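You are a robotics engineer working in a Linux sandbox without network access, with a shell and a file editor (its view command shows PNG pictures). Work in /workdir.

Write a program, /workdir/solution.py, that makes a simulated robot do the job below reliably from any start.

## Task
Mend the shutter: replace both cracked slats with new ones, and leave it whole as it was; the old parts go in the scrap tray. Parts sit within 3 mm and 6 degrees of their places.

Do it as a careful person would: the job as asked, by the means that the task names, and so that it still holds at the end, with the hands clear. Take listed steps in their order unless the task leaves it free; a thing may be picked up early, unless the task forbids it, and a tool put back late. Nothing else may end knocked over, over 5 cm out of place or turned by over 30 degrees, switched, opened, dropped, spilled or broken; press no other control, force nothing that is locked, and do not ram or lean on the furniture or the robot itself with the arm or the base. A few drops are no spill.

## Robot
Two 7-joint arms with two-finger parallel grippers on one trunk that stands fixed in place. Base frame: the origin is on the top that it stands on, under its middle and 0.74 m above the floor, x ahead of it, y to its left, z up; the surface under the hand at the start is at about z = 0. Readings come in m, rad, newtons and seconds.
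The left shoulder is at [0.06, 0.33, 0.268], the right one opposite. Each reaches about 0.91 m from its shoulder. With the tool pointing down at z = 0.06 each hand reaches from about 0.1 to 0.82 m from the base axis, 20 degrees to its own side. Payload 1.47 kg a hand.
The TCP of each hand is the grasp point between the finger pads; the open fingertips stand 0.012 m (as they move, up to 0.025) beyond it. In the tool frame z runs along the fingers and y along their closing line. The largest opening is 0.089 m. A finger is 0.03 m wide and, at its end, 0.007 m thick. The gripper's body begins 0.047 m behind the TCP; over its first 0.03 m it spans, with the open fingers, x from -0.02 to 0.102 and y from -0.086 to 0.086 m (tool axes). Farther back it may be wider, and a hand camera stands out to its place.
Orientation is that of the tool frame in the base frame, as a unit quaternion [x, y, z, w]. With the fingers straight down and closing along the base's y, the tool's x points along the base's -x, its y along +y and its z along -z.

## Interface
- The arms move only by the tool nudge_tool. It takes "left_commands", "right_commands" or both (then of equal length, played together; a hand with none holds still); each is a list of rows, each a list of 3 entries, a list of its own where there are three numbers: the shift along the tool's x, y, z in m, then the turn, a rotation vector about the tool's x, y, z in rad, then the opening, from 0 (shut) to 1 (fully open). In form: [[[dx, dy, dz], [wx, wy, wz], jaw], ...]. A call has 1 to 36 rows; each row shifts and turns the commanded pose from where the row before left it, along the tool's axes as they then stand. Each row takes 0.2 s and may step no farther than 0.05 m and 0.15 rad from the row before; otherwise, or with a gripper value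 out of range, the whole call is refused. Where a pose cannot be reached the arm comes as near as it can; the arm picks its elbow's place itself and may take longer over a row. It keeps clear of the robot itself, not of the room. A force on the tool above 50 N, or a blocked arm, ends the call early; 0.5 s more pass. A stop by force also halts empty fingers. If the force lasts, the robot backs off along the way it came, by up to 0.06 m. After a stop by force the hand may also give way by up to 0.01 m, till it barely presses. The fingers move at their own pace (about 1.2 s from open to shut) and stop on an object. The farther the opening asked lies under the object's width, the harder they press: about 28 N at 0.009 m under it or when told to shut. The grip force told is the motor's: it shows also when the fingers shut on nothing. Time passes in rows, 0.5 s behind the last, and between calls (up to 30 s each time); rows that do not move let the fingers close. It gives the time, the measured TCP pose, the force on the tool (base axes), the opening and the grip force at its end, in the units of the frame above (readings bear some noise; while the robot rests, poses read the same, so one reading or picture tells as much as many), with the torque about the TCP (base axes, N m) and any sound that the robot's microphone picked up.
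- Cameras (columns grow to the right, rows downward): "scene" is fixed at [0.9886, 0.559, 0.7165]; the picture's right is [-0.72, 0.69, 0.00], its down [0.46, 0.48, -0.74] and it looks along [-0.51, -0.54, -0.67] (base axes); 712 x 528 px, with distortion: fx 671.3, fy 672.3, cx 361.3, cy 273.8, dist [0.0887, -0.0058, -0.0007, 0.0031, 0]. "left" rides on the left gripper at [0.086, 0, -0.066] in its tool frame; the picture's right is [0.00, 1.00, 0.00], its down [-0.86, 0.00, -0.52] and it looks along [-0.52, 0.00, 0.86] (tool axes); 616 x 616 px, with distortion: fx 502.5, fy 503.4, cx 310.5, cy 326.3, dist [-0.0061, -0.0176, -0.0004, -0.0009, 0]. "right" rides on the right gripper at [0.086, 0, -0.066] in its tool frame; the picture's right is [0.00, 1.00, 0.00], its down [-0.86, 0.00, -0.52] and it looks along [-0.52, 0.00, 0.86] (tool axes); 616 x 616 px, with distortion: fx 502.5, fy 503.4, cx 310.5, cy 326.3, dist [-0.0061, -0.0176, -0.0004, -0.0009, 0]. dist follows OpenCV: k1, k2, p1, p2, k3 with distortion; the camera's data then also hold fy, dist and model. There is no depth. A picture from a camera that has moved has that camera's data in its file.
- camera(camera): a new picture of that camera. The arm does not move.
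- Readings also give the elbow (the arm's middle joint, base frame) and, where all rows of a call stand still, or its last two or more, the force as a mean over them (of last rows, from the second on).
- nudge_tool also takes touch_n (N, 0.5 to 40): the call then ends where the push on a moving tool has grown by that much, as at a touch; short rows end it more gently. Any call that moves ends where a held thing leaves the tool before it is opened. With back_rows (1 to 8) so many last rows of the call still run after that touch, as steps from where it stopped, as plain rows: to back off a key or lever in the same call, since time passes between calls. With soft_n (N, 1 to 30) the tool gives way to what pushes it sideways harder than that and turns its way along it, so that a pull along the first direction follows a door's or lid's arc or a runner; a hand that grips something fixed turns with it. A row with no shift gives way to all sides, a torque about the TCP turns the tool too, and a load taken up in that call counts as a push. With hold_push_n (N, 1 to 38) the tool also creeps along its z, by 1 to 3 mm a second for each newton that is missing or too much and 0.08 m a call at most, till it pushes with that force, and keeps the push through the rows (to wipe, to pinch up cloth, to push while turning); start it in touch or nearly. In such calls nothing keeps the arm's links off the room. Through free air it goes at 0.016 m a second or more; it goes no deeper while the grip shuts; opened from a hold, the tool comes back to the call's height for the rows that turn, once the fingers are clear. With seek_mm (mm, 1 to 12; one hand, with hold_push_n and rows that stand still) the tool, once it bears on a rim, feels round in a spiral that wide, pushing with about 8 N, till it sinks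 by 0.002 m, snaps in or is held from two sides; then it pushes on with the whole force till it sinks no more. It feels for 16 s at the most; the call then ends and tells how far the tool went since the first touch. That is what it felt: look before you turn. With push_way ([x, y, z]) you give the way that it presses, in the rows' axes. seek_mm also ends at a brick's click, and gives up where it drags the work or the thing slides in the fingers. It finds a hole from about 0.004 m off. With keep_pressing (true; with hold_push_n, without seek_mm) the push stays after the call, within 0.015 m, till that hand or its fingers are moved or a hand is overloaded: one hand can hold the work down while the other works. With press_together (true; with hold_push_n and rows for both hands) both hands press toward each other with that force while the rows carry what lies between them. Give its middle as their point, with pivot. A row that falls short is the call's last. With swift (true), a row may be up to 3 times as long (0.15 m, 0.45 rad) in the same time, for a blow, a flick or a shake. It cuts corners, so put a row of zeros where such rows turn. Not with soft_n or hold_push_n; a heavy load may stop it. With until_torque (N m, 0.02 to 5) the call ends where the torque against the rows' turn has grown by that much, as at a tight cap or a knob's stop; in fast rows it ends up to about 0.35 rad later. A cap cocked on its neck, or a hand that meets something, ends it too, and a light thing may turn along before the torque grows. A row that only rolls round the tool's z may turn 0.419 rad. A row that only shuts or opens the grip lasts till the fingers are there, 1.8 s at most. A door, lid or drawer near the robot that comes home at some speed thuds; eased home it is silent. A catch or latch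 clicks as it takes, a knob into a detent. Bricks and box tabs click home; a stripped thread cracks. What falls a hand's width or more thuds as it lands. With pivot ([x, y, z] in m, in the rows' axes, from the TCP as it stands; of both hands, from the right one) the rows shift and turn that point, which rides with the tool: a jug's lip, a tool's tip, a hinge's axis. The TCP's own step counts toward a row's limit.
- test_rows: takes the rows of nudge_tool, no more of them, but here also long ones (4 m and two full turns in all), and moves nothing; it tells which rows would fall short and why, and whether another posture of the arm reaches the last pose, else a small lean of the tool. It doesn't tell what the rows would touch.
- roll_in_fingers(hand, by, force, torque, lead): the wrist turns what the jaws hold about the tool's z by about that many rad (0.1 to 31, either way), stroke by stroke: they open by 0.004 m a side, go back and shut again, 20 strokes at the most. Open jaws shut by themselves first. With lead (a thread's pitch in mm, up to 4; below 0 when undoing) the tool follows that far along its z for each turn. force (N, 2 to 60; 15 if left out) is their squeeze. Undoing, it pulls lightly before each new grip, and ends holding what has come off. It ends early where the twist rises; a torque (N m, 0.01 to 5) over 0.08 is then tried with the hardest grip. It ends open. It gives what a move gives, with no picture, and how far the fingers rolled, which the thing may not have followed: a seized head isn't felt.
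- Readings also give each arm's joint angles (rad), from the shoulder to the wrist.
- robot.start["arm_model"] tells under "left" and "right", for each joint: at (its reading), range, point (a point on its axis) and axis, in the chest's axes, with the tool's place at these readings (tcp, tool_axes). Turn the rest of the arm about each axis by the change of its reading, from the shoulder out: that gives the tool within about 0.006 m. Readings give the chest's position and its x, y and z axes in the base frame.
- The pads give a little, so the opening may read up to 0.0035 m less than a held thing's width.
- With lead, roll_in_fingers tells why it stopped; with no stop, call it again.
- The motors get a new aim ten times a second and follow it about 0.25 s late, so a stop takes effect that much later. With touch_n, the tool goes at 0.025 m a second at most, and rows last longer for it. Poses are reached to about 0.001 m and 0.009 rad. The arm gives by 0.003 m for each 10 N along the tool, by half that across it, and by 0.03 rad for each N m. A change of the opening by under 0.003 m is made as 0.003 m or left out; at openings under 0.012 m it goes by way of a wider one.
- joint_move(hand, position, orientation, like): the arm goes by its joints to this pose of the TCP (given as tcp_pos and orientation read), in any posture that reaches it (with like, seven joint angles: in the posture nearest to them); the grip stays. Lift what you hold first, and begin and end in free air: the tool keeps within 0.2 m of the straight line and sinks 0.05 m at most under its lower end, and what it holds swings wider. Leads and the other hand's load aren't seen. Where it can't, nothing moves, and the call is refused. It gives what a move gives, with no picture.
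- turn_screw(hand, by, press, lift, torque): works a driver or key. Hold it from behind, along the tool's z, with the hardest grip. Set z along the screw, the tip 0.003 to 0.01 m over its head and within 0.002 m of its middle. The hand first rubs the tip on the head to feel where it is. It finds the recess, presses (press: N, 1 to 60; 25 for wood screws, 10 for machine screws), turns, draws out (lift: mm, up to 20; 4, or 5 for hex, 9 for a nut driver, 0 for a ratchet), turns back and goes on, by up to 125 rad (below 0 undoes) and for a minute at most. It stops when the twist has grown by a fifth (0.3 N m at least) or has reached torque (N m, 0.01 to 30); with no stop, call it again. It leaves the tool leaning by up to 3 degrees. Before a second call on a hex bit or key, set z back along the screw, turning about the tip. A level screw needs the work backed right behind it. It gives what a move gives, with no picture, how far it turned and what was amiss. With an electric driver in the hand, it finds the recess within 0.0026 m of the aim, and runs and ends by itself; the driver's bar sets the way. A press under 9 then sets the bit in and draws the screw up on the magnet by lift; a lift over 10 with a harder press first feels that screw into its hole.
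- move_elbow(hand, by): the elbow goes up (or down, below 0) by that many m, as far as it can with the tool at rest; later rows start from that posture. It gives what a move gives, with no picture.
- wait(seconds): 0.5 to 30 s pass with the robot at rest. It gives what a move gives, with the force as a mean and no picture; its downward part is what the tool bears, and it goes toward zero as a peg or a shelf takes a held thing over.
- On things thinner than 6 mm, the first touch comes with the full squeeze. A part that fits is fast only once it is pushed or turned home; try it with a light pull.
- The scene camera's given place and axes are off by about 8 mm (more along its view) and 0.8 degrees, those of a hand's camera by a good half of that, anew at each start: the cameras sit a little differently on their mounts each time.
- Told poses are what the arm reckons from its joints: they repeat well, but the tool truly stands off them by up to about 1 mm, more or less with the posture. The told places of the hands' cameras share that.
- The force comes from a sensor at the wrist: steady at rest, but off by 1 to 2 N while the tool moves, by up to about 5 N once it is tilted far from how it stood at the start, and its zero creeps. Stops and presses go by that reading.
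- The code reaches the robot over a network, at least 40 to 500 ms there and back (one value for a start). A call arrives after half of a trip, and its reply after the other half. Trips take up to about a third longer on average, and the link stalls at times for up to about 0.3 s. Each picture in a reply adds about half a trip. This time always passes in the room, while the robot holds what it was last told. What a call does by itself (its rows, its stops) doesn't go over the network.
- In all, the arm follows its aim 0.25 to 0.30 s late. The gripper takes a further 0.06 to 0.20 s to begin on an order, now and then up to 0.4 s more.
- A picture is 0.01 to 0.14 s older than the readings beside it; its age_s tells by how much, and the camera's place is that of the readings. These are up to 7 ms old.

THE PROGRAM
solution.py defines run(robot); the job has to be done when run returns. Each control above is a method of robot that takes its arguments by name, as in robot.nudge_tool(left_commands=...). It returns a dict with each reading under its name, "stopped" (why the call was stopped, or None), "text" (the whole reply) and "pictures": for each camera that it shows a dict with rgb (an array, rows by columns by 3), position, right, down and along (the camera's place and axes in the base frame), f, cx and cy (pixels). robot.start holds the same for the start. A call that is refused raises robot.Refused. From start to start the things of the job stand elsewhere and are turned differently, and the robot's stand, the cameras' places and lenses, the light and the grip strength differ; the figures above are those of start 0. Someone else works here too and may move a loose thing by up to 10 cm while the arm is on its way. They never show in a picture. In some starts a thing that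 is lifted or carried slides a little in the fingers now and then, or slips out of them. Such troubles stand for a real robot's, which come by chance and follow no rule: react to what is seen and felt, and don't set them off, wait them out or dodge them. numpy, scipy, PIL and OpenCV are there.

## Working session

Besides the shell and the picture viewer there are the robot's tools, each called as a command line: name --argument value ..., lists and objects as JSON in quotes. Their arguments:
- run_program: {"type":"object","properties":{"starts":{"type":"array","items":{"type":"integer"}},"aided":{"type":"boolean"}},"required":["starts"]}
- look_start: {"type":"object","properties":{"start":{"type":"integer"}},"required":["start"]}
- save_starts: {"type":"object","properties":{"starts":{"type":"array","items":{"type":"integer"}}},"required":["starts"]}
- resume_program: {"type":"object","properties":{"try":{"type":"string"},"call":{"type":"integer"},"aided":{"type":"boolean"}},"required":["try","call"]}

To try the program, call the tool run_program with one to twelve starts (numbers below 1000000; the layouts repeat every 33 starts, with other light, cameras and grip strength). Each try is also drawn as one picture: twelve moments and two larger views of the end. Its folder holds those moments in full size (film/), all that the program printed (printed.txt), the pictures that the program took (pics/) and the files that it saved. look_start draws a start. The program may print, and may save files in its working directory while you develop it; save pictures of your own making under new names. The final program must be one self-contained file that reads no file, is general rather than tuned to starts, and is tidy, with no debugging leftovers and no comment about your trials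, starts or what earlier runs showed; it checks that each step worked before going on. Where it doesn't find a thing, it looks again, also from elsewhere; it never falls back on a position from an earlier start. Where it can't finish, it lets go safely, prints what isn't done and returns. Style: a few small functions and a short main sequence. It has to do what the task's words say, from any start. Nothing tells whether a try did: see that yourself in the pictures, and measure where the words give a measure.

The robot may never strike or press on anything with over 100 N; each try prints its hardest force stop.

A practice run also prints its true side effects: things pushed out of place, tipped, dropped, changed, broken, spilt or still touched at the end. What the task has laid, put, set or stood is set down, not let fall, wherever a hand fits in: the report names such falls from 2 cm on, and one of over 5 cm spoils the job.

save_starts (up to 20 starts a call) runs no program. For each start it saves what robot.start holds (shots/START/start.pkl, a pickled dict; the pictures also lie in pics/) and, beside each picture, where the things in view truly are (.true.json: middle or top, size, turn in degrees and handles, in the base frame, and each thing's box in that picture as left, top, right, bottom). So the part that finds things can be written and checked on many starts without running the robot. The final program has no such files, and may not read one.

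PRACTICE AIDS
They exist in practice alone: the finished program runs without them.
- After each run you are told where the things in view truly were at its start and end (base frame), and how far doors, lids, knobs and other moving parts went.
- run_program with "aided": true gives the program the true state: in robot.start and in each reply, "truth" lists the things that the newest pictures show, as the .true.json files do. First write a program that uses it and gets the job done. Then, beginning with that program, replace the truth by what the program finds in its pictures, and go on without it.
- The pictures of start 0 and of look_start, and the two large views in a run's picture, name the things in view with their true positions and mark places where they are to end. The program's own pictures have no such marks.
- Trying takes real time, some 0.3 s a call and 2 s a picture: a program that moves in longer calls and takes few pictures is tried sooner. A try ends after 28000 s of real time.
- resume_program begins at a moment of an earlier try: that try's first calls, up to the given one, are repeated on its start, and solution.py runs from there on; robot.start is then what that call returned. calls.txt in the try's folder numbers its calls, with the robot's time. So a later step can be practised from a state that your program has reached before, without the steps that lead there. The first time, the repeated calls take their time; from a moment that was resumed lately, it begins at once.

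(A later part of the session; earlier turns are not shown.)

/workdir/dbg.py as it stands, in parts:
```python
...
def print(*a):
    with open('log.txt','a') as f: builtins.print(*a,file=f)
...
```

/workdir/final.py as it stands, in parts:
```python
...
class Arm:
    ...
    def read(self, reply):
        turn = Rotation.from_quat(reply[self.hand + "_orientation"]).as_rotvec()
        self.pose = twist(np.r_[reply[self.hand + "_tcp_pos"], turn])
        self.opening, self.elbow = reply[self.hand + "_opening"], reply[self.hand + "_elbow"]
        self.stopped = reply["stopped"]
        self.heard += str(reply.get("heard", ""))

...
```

run_program --starts '[265,268,269,271,274,276,278,280,281,282,285,290]'

```text
start 265: the program ran to its end; ended at 330 s after 195 calls; force stops 0; side effects: none; picture: runs/032_start265/film.png
truly, at the start (base frame, m): shutter slat middle [0.485, -0.09, 0.03], turned 90.0 degrees; shutter slat middle [0.485, -0.05, 0.03], turned 90.0 degrees; shutter slat middle [0.495, 0.28, 0.032], turned -174.0 degrees; shutter slat middle [0.495, 0.34, 0.032], turned -174.0 degrees; shutter slat middle [0.485, 0.07, 0.03], turned 90.0 degrees; shutter slat middle [0.485, 0.11, 0.03], turned 90.0 degrees; cover strip middle [0.574, 0.01, 0.053], turned 90.0 degrees; cover strip middle [0.396, 0.01, 0.053], turned 90.0 degrees; cracked slat middle [0.485, -0.01, 0.03], turned 90.0 degrees; cracked slat middle [0.485, 0.03, 0.03], turned 90.0 degrees; scrap tray top [0.495, -0.3, 0.014], turned 90.0 degrees; scrap tray middle [0.495, -0.3, 0.023], turned 90.0 degrees; shutter frame middle [0.483, 0.01, 0.033], turned 90.0 degrees; shutter leaflet middle [0.184, -0.006, 0.133], turned 90.0 degrees; shutter work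 board middle [0.505, 0.01, 0.014], turned 90.0 degrees
truly, at the end (base frame, m): shutter slat middle [0.486, -0.09, 0.029], turned 90.0 degrees; shutter slat middle [0.486, -0.05, 0.029], turned 90.0 degrees; shutter slat middle [0.487, -0.01, 0.029], turned 90.0 degrees; shutter slat middle [0.486, 0.03, 0.029], turned 90.0 degrees; shutter slat middle [0.486, 0.07, 0.029], turned 90.0 degrees; shutter slat middle [0.486, 0.11, 0.029], turned 90.0 degrees; cover strip middle [0.575, 0.01, 0.053], turned 90.0 degrees; cover strip middle [0.397, 0.01, 0.053], turned 90.0 degrees; cracked slat middle [0.485, -0.324, 0.018], turned 90.0 degrees; cracked slat middle [0.485, -0.277, 0.018], turned 89.0 degrees; scrap tray top [0.496, -0.301, 0.014], turned 90.0 degrees; shutter frame middle [0.484, 0.01, 0.033], turned 90.0 degrees; shutter work board middle [0.506, 0.01, 0.014], turned 90.0 degrees; scrap tray middle [0.496, -0.301, 0.023], turned 90.0 degrees; shutter leaflet middle [0.184, -0.006, 0.133], turned 90.0 degrees
Done: both cracked slats are replaced and lie in the scrap tray, and the cover strips are back on.

start 268: the program ran to its end; ended at 275 s after 188 calls; force stops 0; side effects: none; picture: runs/032_start268/film.png
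truly, at the start (base frame, m): shutter slat middle [0.485, -0.09, 0.03], turned 90.0 degrees; shutter slat middle [0.485, -0.05, 0.03], turned 90.0 degrees; shutter slat middle [0.495, 0.28, 0.032], turned -174.0 degrees; shutter slat middle [0.495, 0.34, 0.032], turned -174.0 degrees; shutter slat middle [0.485, 0.07, 0.03], turned 90.0 degrees; shutter slat middle [0.485, 0.11, 0.03], turned 90.0 degrees; cover strip middle [0.574, 0.01, 0.053], turned 90.0 degrees; cover strip middle [0.396, 0.01, 0.053], turned 90.0 degrees; cracked slat middle [0.485, -0.01, 0.03], turned 90.0 degrees; cracked slat middle [0.485, 0.03, 0.03], turned 90.0 degrees; scrap tray top [0.495, -0.3, 0.014], turned 90.0 degrees; shutter frame middle [0.483, 0.01, 0.033], turned 90.0 degrees; shutter work board middle [0.505, 0.01, 0.014], turned 90.0 degrees; shutter leaflet middle [0.189, 0.014, 0.133], turned 84.0 degrees; scrap tray middle [0.495, -0.3, 0.023], turned 90.0 degrees
truly, at the end (base frame, m): shutter slat middle [0.486, -0.091, 0.029], turned 90.0 degrees; shutter slat middle [0.486, -0.051, 0.029], turned 90.0 degrees; shutter slat middle [0.487, -0.011, 0.029], turned 90.0 degrees; shutter slat middle [0.486, 0.029, 0.029], turned 90.0 degrees; shutter slat middle [0.486, 0.069, 0.029], turned 90.0 degrees; shutter slat middle [0.486, 0.109, 0.029], turned 90.0 degrees; cover strip middle [0.575, 0.009, 0.053], turned 90.0 degrees; cover strip middle [0.397, 0.009, 0.053], turned 90.0 degrees; cracked slat middle [0.482, -0.323, 0.018], turned 89.0 degrees; cracked slat middle [0.482, -0.281, 0.018], turned 90.0 degrees; scrap tray top [0.496, -0.301, 0.014], turned 90.0 degrees; shutter frame middle [0.484, 0.009, 0.033], turned 90.0 degrees; shutter work board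 middle [0.505, 0.01, 0.014], turned 90.0 degrees; scrap tray middle [0.496, -0.301, 0.023], turned 90.0 degrees; shutter leaflet middle [0.189, 0.014, 0.133], turned 84.0 degrees
Done: both cracked slats are replaced and lie in the scrap tray, and the cover strips are back on.

start 269: the program ran to its end; ended at 340 s after 206 calls; force stops 0; side effects: none; picture: runs/032_start269/film.png
truly, at the start (base frame, m): shutter slat middle [0.485, -0.04, 0.03], turned 90.0 degrees; shutter slat middle [0.485, 0.0, 0.03], turned 90.0 degrees; shutter slat middle [0.495, 0.33, 0.032], turned -174.0 degrees; shutter slat middle [0.495, 0.39, 0.032], turned -174.0 degrees; shutter slat middle [0.485, 0.12, 0.03], turned 90.0 degrees; shutter slat middle [0.485, 0.16, 0.03], turned 90.0 degrees; cover strip middle [0.574, 0.06, 0.053], turned 90.0 degrees; cover strip middle [0.396, 0.06, 0.053], turned 90.0 degrees; cracked slat middle [0.485, 0.04, 0.03], turned 90.0 degrees; cracked slat middle [0.485, 0.08, 0.03], turned 90.0 degrees; scrap tray top [0.495, -0.25, 0.014], turned 90.0 degrees; shutter frame middle [0.483, 0.06, 0.033], turned 90.0 degrees; shutter leaflet middle [0.195, 0.045, 0.133], turned 86.0 degrees; shutter work board middle [0.505, 0.06, 0.014], turned 90.0 degrees; scrap tray middle [0.495, -0.25, 0.023], turned 90.0 degrees
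truly, at the end (base frame, m): shutter slat middle [0.486, -0.04, 0.029], turned 90.0 degrees; shutter slat middle [0.486, 0.0, 0.029], turned 90.0 degrees; shutter slat middle [0.487, 0.04, 0.029], turned 90.0 degrees; shutter slat middle [0.486, 0.08, 0.029], turned 90.0 degrees; shutter slat middle [0.486, 0.12, 0.029], turned 90.0 degrees; shutter slat middle [0.486, 0.16, 0.029], turned 90.0 degrees; cover strip middle [0.575, 0.06, 0.053], turned 90.0 degrees; cover strip middle [0.397, 0.06, 0.053], turned 90.0 degrees; cracked slat middle [0.485, -0.273, 0.018], turned 89.0 degrees; cracked slat middle [0.485, -0.225, 0.018], turned 89.0 degrees; scrap tray top [0.496, -0.252, 0.014], turned 90.0 degrees; shutter frame middle [0.484, 0.06, 0.033], turned 90.0 degrees; shutter work board middle [0.505, 0.06, 0.014], turned 90.0 degrees; shutter leaflet middle [0.195, 0.045, 0.133], turned 86.0 degrees; scrap tray middle [0.496, -0.252, 0.023], turned 90.0 degrees
Trouble in fit_strip: the part is not where it was seen.
Done: both cracked slats are replaced and lie in the scrap tray, and the cover strips are back on.

start 271: the program ran to its end; ended at 301 s after 194 calls; force stops 0; side effects: none; picture: runs/032_start271/film.png
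truly, at the start (base frame, m): shutter slat middle [0.485, -0.04, 0.03], turned 90.0 degrees; shutter slat middle [0.485, 0.0, 0.03], turned 90.0 degrees; shutter slat middle [0.495, 0.33, 0.032], turned -174.0 degrees; shutter slat middle [0.495, 0.39, 0.032], turned -174.0 degrees; shutter slat middle [0.485, 0.12, 0.03], turned 90.0 degrees; shutter slat middle [0.485, 0.16, 0.03], turned 90.0 degrees; cover strip middle [0.574, 0.06, 0.053], turned 90.0 degrees; cover strip middle [0.396, 0.06, 0.053], turned 90.0 degrees; cracked slat middle [0.485, 0.04, 0.03], turned 90.0 degrees; cracked slat middle [0.485, 0.08, 0.03], turned 90.0 degrees; scrap tray top [0.495, -0.25, 0.014], turned 90.0 degrees; shutter leaflet middle [0.216, 0.054, 0.133], turned 87.0 degrees; shutter frame middle [0.483, 0.06, 0.033], turned 90.0 degrees; scrap tray middle [0.495, -0.25, 0.023], turned 90.0 degrees; shutter work board middle [0.505, 0.06, 0.014], turned 90.0 degrees
truly, at the end (base frame, m): shutter slat middle [0.486, -0.041, 0.029], turned 90.0 degrees; shutter slat middle [0.486, -0.001, 0.029], turned 90.0 degrees; shutter slat middle [0.486, 0.039, 0.029], turned 90.0 degrees; shutter slat middle [0.486, 0.079, 0.029], turned 90.0 degrees; shutter slat middle [0.486, 0.119, 0.029], turned 90.0 degrees; shutter slat middle [0.486, 0.159, 0.029], turned 90.0 degrees; cover strip middle [0.575, 0.06, 0.053], turned 90.0 degrees; cover strip middle [0.397, 0.059, 0.053], turned 90.0 degrees; cracked slat middle [0.485, -0.272, 0.018], turned 89.0 degrees; cracked slat middle [0.486, -0.227, 0.018], turned 90.0 degrees; scrap tray top [0.496, -0.251, 0.014], turned 90.0 degrees; shutter frame middle [0.483, 0.059, 0.033], turned 90.0 degrees; shutter work board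 middle [0.506, 0.06, 0.014], turned 90.0 degrees; shutter leaflet middle [0.216, 0.054, 0.133], turned 87.0 degrees; scrap tray middle [0.496, -0.251, 0.023], turned 90.0 degrees
Done: both cracked slats are replaced and lie in the scrap tray, and the cover strips are back on.

start 274: the program ran to its end; ended at 291 s after 192 calls; force stops 0; side effects: none; picture: runs/032_start274/film.png
truly, at the start (base frame, m): shutter slat middle [0.485, 0.06, 0.03], turned 90.0 degrees; shutter slat middle [0.485, 0.1, 0.03], turned 90.0 degrees; shutter slat middle [0.495, 0.43, 0.032], turned -174.0 degrees; shutter slat middle [0.495, 0.49, 0.032], turned -174.0 degrees; shutter slat middle [0.485, 0.22, 0.03], turned 90.0 degrees; shutter slat middle [0.485, 0.26, 0.03], turned 90.0 degrees; cover strip middle [0.574, 0.16, 0.053], turned 90.0 degrees; cover strip middle [0.396, 0.16, 0.053], turned 90.0 degrees; cracked slat middle [0.485, 0.14, 0.03], turned 90.0 degrees; cracked slat middle [0.485, 0.18, 0.03], turned 90.0 degrees; scrap tray top [0.495, -0.15, 0.014], turned 90.0 degrees; scrap tray middle [0.495, -0.15, 0.023], turned 90.0 degrees; shutter frame middle [0.483, 0.16, 0.033], turned 90.0 degrees; shutter work board middle [0.505, 0.16, 0.014], turned 90.0 degrees; shutter leaflet middle [0.203, 0.052, 0.133], turned 85.0 degrees
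truly, at the end (base frame, m): shutter slat middle [0.486, 0.06, 0.029], turned 90.0 degrees; shutter slat middle [0.486, 0.1, 0.029], turned 90.0 degrees; shutter slat middle [0.486, 0.14, 0.029], turned 90.0 degrees; shutter slat middle [0.486, 0.18, 0.029], turned 90.0 degrees; shutter slat middle [0.486, 0.22, 0.029], turned 90.0 degrees; shutter slat middle [0.486, 0.26, 0.029], turned 90.0 degrees; cover strip middle [0.575, 0.16, 0.053], turned 90.0 degrees; cover strip middle [0.397, 0.16, 0.053], turned 90.0 degrees; cracked slat middle [0.485, -0.172, 0.018], turned 89.0 degrees; cracked slat middle [0.484, -0.125, 0.018], turned 88.0 degrees; scrap tray top [0.496, -0.151, 0.014], turned 90.0 degrees; shutter frame middle [0.484, 0.16, 0.033], turned 90.0 degrees; shutter work board middle [0.505, 0.16, 0.014], turned 90.0 degrees; shutter leaflet middle [0.203, 0.052, 0.133], turned 85.0 degrees; scrap tray middle [0.496, -0.151, 0.023], turned 90.0 degrees
Done: both cracked slats are replaced and lie in the scrap tray, and the cover strips are back on.

start 276: the program ran to its end; ended at 320 s after 193 calls; force stops 0; side effects: none; picture: runs/032_start276/film.png
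truly, at the start (base frame, m): shutter slat middle [0.485, -0.04, 0.03], turned 90.0 degrees; shutter slat middle [0.485, 0.0, 0.03], turned 90.0 degrees; shutter slat middle [0.495, 0.33, 0.032], turned -174.0 degrees; shutter slat middle [0.495, 0.39, 0.032], turned -174.0 degrees; shutter slat middle [0.485, 0.12, 0.03], turned 90.0 degrees; shutter slat middle [0.485, 0.16, 0.03], turned 90.0 degrees; cover strip middle [0.574, 0.06, 0.053], turned 90.0 degrees; cover strip middle [0.396, 0.06, 0.053], turned 90.0 degrees; cracked slat middle [0.485, 0.04, 0.03], turned 90.0 degrees; cracked slat middle [0.485, 0.08, 0.03], turned 90.0 degrees; scrap tray top [0.495, -0.25, 0.014], turned 90.0 degrees; scrap tray middle [0.495, -0.25, 0.023], turned 90.0 degrees; shutter frame middle [0.483, 0.06, 0.033], turned 90.0 degrees; shutter work board middle [0.505, 0.06, 0.014], turned 90.0 degrees; shutter leaflet middle [0.18, 0.043, 0.133], turned 91.0 degrees
truly, at the end (base frame, m): shutter slat middle [0.486, -0.041, 0.029], turned 90.0 degrees; shutter slat middle [0.486, -0.001, 0.029], turned 90.0 degrees; shutter slat middle [0.486, 0.039, 0.029], turned 90.0 degrees; shutter slat middle [0.486, 0.079, 0.029], turned 90.0 degrees; shutter slat middle [0.486, 0.119, 0.029], turned 90.0 degrees; shutter slat middle [0.486, 0.159, 0.029], turned 90.0 degrees; cover strip middle [0.575, 0.059, 0.053], turned 90.0 degrees; cover strip middle [0.397, 0.059, 0.053], turned 90.0 degrees; cracked slat middle [0.486, -0.273, 0.018], turned 90.0 degrees; cracked slat middle [0.486, -0.226, 0.018], turned 89.0 degrees; scrap tray top [0.496, -0.251, 0.014], turned 90.0 degrees; shutter frame middle [0.484, 0.059, 0.033], turned 90.0 degrees; shutter work board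 middle [0.506, 0.06, 0.014], turned 90.0 degrees; scrap tray middle [0.496, -0.251, 0.023], turned 90.0 degrees; shutter leaflet middle [0.18, 0.043, 0.133], turned 91.0 degrees
Done: both cracked slats are replaced and lie in the scrap tray, and the cover strips are back on.

start 278: the program ran to its end; ended at 342 s after 189 calls; force stops 0; side effects: none; picture: runs/032_start278/film.png
truly, at the start (base frame, m): shutter slat middle [0.485, -0.04, 0.03], turned 90.0 degrees; shutter slat middle [0.485, 0.0, 0.03], turned 90.0 degrees; shutter slat middle [0.495, 0.33, 0.032], turned -174.0 degrees; shutter slat middle [0.495, 0.39, 0.032], turned -174.0 degrees; shutter slat middle [0.485, 0.12, 0.03], turned 90.0 degrees; shutter slat middle [0.485, 0.16, 0.03], turned 90.0 degrees; cover strip middle [0.574, 0.06, 0.053], turned 90.0 degrees; cover strip middle [0.396, 0.06, 0.053], turned 90.0 degrees; cracked slat middle [0.485, 0.04, 0.03], turned 90.0 degrees; cracked slat middle [0.485, 0.08, 0.03], turned 90.0 degrees; scrap tray top [0.495, -0.25, 0.014], turned 90.0 degrees; shutter leaflet middle [0.19, -0.042, 0.133], turned 96.0 degrees; shutter frame middle [0.483, 0.06, 0.033], turned 90.0 degrees; shutter work board middle [0.505, 0.06, 0.014], turned 90.0 degrees; scrap tray middle [0.495, -0.25, 0.023], turned 90.0 degrees
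truly, at the end (base frame, m): shutter slat middle [0.486, -0.041, 0.029], turned 90.0 degrees; shutter slat middle [0.486, -0.001, 0.029], turned 90.0 degrees; shutter slat middle [0.486, 0.039, 0.029], turned 90.0 degrees; shutter slat middle [0.486, 0.079, 0.029], turned 90.0 degrees; shutter slat middle [0.486, 0.119, 0.029], turned 90.0 degrees; shutter slat middle [0.486, 0.159, 0.029], turned 90.0 degrees; cover strip middle [0.575, 0.059, 0.053], turned 90.0 degrees; cover strip middle [0.397, 0.059, 0.053], turned 90.0 degrees; cracked slat middle [0.484, -0.274, 0.018], turned 89.0 degrees; cracked slat middle [0.485, -0.228, 0.018], turned 89.0 degrees; scrap tray top [0.496, -0.252, 0.014], turned 90.0 degrees; shutter frame middle [0.484, 0.059, 0.033], turned 90.0 degrees; shutter work board middle [0.506, 0.06, 0.014], turned 90.0 degrees; shutter leaflet middle [0.19, -0.042, 0.133], turned 96.0 degrees; scrap tray middle [0.496, -0.252, 0.023], turned 90.0 degrees
Done: both cracked slats are replaced and lie in the scrap tray, and the cover strips are back on.

start 280: the program ran to its end; ended at 317 s after 200 calls; force stops 0; side effects: none; picture: runs/032_start280/film.png
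truly, at the start (base frame, m): shutter slat middle [0.485, -0.04, 0.03], turned 90.0 degrees; shutter slat middle [0.485, 0.0, 0.03], turned 90.0 degrees; shutter slat middle [0.495, 0.33, 0.032], turned -174.0 degrees; shutter slat middle [0.495, 0.39, 0.032], turned -174.0 degrees; shutter slat middle [0.485, 0.12, 0.03], turned 90.0 degrees; shutter slat middle [0.485, 0.16, 0.03], turned 90.0 degrees; cover strip middle [0.574, 0.06, 0.053], turned 90.0 degrees; cover strip middle [0.396, 0.06, 0.053], turned 90.0 degrees; cracked slat middle [0.485, 0.04, 0.03], turned 90.0 degrees; cracked slat middle [0.485, 0.08, 0.03], turned 90.0 degrees; scrap tray top [0.495, -0.25, 0.014], turned 90.0 degrees; scrap tray middle [0.495, -0.25, 0.023], turned 90.0 degrees; shutter frame middle [0.483, 0.06, 0.033], turned 90.0 degrees; shutter work board middle [0.505, 0.06, 0.014], turned 90.0 degrees; shutter leaflet middle [0.198, 0.066, 0.133], turned 90.0 degrees
truly, at the end (base frame, m): shutter slat middle [0.486, -0.04, 0.029], turned 90.0 degrees; shutter slat middle [0.486, 0.0, 0.029], turned 90.0 degrees; shutter slat middle [0.486, 0.04, 0.029], turned 90.0 degrees; shutter slat middle [0.487, 0.08, 0.029], turned 90.0 degrees; shutter slat middle [0.486, 0.12, 0.029], turned 90.0 degrees; shutter slat middle [0.486, 0.16, 0.029], turned 90.0 degrees; cover strip middle [0.575, 0.06, 0.053], turned 90.0 degrees; cover strip middle [0.397, 0.06, 0.053], turned 90.0 degrees; cracked slat middle [0.485, -0.273, 0.018], turned 90.0 degrees; cracked slat middle [0.484, -0.228, 0.018], turned 89.0 degrees; scrap tray top [0.497, -0.251, 0.014], turned 90.0 degrees; shutter frame middle [0.484, 0.06, 0.033], turned 90.0 degrees; shutter work board middle [0.506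, 0.06, 0.014], turned 90.0 degrees; shutter leaflet middle [0.198, 0.066, 0.133], turned 90.0 degrees; scrap tray middle [0.497, -0.251, 0.023], turned 90.0 degrees
Done: both cracked slats are replaced and lie in the scrap tray, and the cover strips are back on.

start 281: the program ran to its end; ended at 332 s after 190 calls; force stops 0; side effects: none; picture: runs/032_start281/film.png
truly, at the start (base frame, m): shutter slat middle [0.386, -0.018, 0.03], turned 45.0 degrees; shutter slat middle [0.414, 0.011, 0.03], turned 45.0 degrees; shutter slat middle [0.654, 0.237, 0.032], turned 141.0 degrees; shutter slat middle [0.697, 0.279, 0.032], turned 141.0 degrees; shutter slat middle [0.499, 0.095, 0.029], turned 45.0 degrees; shutter slat middle [0.527, 0.124, 0.029], turned 45.0 degrees; cover strip middle [0.52, -0.01, 0.053], turned 45.0 degrees; cover strip middle [0.394, 0.116, 0.053], turned 45.0 degrees; cracked slat middle [0.442, 0.039, 0.029], turned 45.0 degrees; cracked slat middle [0.47, 0.067, 0.029], turned 45.0 degrees; scrap tray top [0.244, -0.173, 0.014], turned 45.0 degrees; shutter leaflet middle [0.335, 0.432, 0.076], turned 61.0 degrees; scrap tray middle [0.244, -0.173, 0.023], turned 45.0 degrees; shutter frame middle [0.455, 0.054, 0.033], turned 45.0 degrees; shutter work board middle [0.47, 0.039, 0.014], turned 45.0 degrees
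truly, at the end (base frame, m): shutter slat middle [0.385, -0.018, 0.029], turned 45.0 degrees; shutter slat middle [0.414, 0.01, 0.029], turned 45.0 degrees; shutter slat middle [0.442, 0.038, 0.029], turned 45.0 degrees; shutter slat middle [0.47, 0.067, 0.029], turned 45.0 degrees; shutter slat middle [0.498, 0.095, 0.029], turned 45.0 degrees; shutter slat middle [0.527, 0.123, 0.029], turned 45.0 degrees; cover strip middle [0.52, -0.011, 0.053], turned 45.0 degrees; cover strip middle [0.394, 0.115, 0.053], turned 45.0 degrees; cracked slat middle [0.221, -0.182, 0.018], turned 44.0 degrees; cracked slat middle [0.254, -0.15, 0.018], turned 44.0 degrees; scrap tray top [0.245, -0.175, 0.014], turned 45.0 degrees; shutter frame middle [0.455, 0.054, 0.033], turned 45.0 degrees; shutter work board middle [0.471, 0.039, 0.014], turned 45.0 degrees; scrap tray middle [0.245, -0.175, 0.023], turned 45.0 degrees; shutter leaflet middle [0.335, 0.432, 0.076], turned 61.0 degrees
Done: both cracked slats are replaced and lie in the scrap tray, and the cover strips are back on.

start 282: the program ran to its end; ended at 301 s after 187 calls; force stops 0; side effects: none; picture: runs/032_start282/film.png
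truly, at the start (base frame, m): shutter slat middle [0.485, -0.04, 0.03], turned 90.0 degrees; shutter slat middle [0.485, 0.0, 0.03], turned 90.0 degrees; shutter slat middle [0.495, 0.33, 0.032], turned -174.0 degrees; shutter slat middle [0.495, 0.39, 0.032], turned -174.0 degrees; shutter slat middle [0.485, 0.12, 0.03], turned 90.0 degrees; shutter slat middle [0.485, 0.16, 0.03], turned 90.0 degrees; cover strip middle [0.574, 0.06, 0.053], turned 90.0 degrees; cover strip middle [0.396, 0.06, 0.053], turned 90.0 degrees; cracked slat middle [0.485, 0.04, 0.03], turned 90.0 degrees; cracked slat middle [0.485, 0.08, 0.03], turned 90.0 degrees; scrap tray top [0.495, -0.25, 0.014], turned 90.0 degrees; shutter leaflet middle [0.206, 0.046, 0.133], turned 88.0 degrees; scrap tray middle [0.495, -0.25, 0.023], turned 90.0 degrees; shutter frame middle [0.483, 0.06, 0.033], turned 90.0 degrees; shutter work board middle [0.505, 0.06, 0.014], turned 90.0 degrees
truly, at the end (base frame, m): shutter slat middle [0.486, -0.04, 0.029], turned 90.0 degrees; shutter slat middle [0.486, 0.0, 0.029], turned 90.0 degrees; shutter slat middle [0.486, 0.04, 0.029], turned 90.0 degrees; shutter slat middle [0.486, 0.08, 0.029], turned 90.0 degrees; shutter slat middle [0.486, 0.12, 0.029], turned 90.0 degrees; shutter slat middle [0.486, 0.16, 0.029], turned 90.0 degrees; cover strip middle [0.575, 0.06, 0.053], turned 90.0 degrees; cover strip middle [0.397, 0.06, 0.053], turned 90.0 degrees; cracked slat middle [0.483, -0.272, 0.018], turned 89.0 degrees; cracked slat middle [0.483, -0.228, 0.018], turned 89.0 degrees; scrap tray top [0.497, -0.251, 0.014], turned 90.0 degrees; shutter frame middle [0.484, 0.06, 0.033], turned 90.0 degrees; shutter work board middle [0.505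, 0.06, 0.014], turned 90.0 degrees; shutter leaflet middle [0.206, 0.046, 0.133], turned 88.0 degrees; scrap tray middle [0.497, -0.251, 0.023], turned 90.0 degrees
Done: both cracked slats are replaced and lie in the scrap tray, and the cover strips are back on.

start 285: the program ran to its end; ended at 340 s after 188 calls; force stops 0; side effects: none; picture: runs/032_start285/film.png
truly, at the start (base frame, m): shutter slat middle [0.385, -0.088, 0.029], turned 45.0 degrees; shutter slat middle [0.414, -0.06, 0.029], turned 45.0 degrees; shutter slat middle [0.654, 0.166, 0.032], turned 141.0 degrees; shutter slat middle [0.697, 0.209, 0.032], turned 141.0 degrees; shutter slat middle [0.499, 0.025, 0.029], turned 45.0 degrees; shutter slat middle [0.527, 0.054, 0.03], turned 45.0 degrees; cover strip middle [0.519, -0.08, 0.053], turned 45.0 degrees; cover strip middle [0.393, 0.045, 0.053], turned 45.0 degrees; cracked slat middle [0.442, -0.032, 0.029], turned 45.0 degrees; cracked slat middle [0.47, -0.003, 0.029], turned 45.0 degrees; scrap tray top [0.244, -0.244, 0.014], turned 45.0 degrees; shutter frame middle [0.455, -0.016, 0.033], turned 45.0 degrees; shutter work board middle [0.47, -0.032, 0.014], turned 45.0 degrees; scrap tray middle [0.244, -0.244, 0.023], turned 45.0 degrees
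truly, at the end (base frame, m): shutter slat middle [0.387, -0.089, 0.029], turned 45.0 degrees; shutter slat middle [0.415, -0.06, 0.029], turned 45.0 degrees; shutter slat middle [0.443, -0.032, 0.029], turned 45.0 degrees; shutter slat middle [0.472, -0.004, 0.029], turned 45.0 degrees; shutter slat middle [0.5, 0.024, 0.029], turned 45.0 degrees; shutter slat middle [0.528, 0.053, 0.029], turned 45.0 degrees; cover strip middle [0.521, -0.081, 0.053], turned 45.0 degrees; cover strip middle [0.395, 0.045, 0.053], turned 45.0 degrees; cracked slat middle [0.221, -0.254, 0.018], turned 44.0 degrees; cracked slat middle [0.254, -0.22, 0.018], turned 44.0 degrees; scrap tray top [0.245, -0.246, 0.014], turned 45.0 degrees; shutter frame middle [0.456, -0.016, 0.033], turned 45.0 degrees; shutter work board middle [0.471, -0.032, 0.014], turned 45.0 degrees; scrap tray middle [0.245, -0.246, 0.023], turned 45.0 degrees
Done: both cracked slats are replaced and lie in the scrap tray, and the cover strips are back on.

start 290: the program ran to its end; ended at 305 s after 194 calls; force stops 0; side effects: none; picture: runs/032_start290/film.png
truly, at the start (base frame, m): shutter slat middle [0.385, -0.018, 0.03], turned 45.0 degrees; shutter slat middle [0.414, 0.011, 0.03], turned 45.0 degrees; shutter slat middle [0.654, 0.237, 0.032], turned 141.0 degrees; shutter slat middle [0.696, 0.279, 0.032], turned 141.0 degrees; shutter slat middle [0.499, 0.096, 0.03], turned 45.0 degrees; shutter slat middle [0.527, 0.124, 0.03], turned 45.0 degrees; cover strip middle [0.519, -0.01, 0.053], turned 45.0 degrees; cover strip middle [0.393, 0.116, 0.053], turned 45.0 degrees; cracked slat middle [0.442, 0.039, 0.03], turned 45.0 degrees; cracked slat middle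 [0.47, 0.067, 0.03], turned 45.0 degrees; scrap tray top [0.244, -0.173, 0.014], turned 45.0 degrees; shutter leaflet middle [0.276, 0.296, 0.133], turned 44.0 degrees; shutter frame middle [0.454, 0.055, 0.033], turned 45.0 degrees; shutter work board middle [0.47, 0.039, 0.014], turned 45.0 degrees; scrap tray middle [0.244, -0.173, 0.023], turned 45.0 degrees
truly, at the end (base frame, m): shutter slat middle [0.386, -0.019, 0.029], turned 45.0 degrees; shutter slat middle [0.414, 0.01, 0.029], turned 45.0 degrees; shutter slat middle [0.442, 0.038, 0.029], turned 45.0 degrees; shutter slat middle [0.471, 0.066, 0.029], turned 45.0 degrees; shutter slat middle [0.499, 0.094, 0.029], turned 45.0 degrees; shutter slat middle [0.527, 0.123, 0.029], turned 45.0 degrees; cover strip middle [0.52, -0.011, 0.053], turned 45.0 degrees; cover strip middle [0.394, 0.115, 0.053], turned 45.0 degrees; cracked slat middle [0.219, -0.183, 0.018], turned 45.0 degrees; cracked slat middle [0.25, -0.151, 0.018], turned 45.0 degrees; scrap tray top [0.244, -0.174, 0.014], turned 45.0 degrees; shutter frame middle [0.455, 0.054, 0.033], turned 45.0 degrees; shutter work board middle [0.471, 0.039, 0.014], turned 45.0 degrees; scrap tray middle [0.244, -0.174, 0.023], turned 45.0 degrees; shutter leaflet middle [0.278, 0.294, 0.133], turned 45.0 degrees
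Done: both cracked slats are replaced and lie in the scrap tray, and the cover strips are back on.
```

```bash
cd /workdir && md5sum solution.py final.py && wc -l solution.py && python3 -c "import ast;ast.parse(open('solution.py').read());print('parses')" && grep -nE "open\(|pickle|truth|imwrite|\.save\(|np\.load" solution.py; ls runs | tail -30
```

```text
2b56f8d72de87fe5ae0d20ddb1b19049  solution.py
2b56f8d72de87fe5ae0d20ddb1b19049  final.py
1130 solution.py
parses
030_start187
030_start192
030_start207
030_start209
030_start213
030_start219
031_start231
031_start233
031_start234
031_start237
031_start240
031_start242
031_start244
031_start246
031_start250
031_start253
031_start258
031_start261
032_start265
032_start268
032_start269
032_start271
032_start274
032_start276
032_start278
032_start280
032_start281
032_start282
032_start285
032_start290
```

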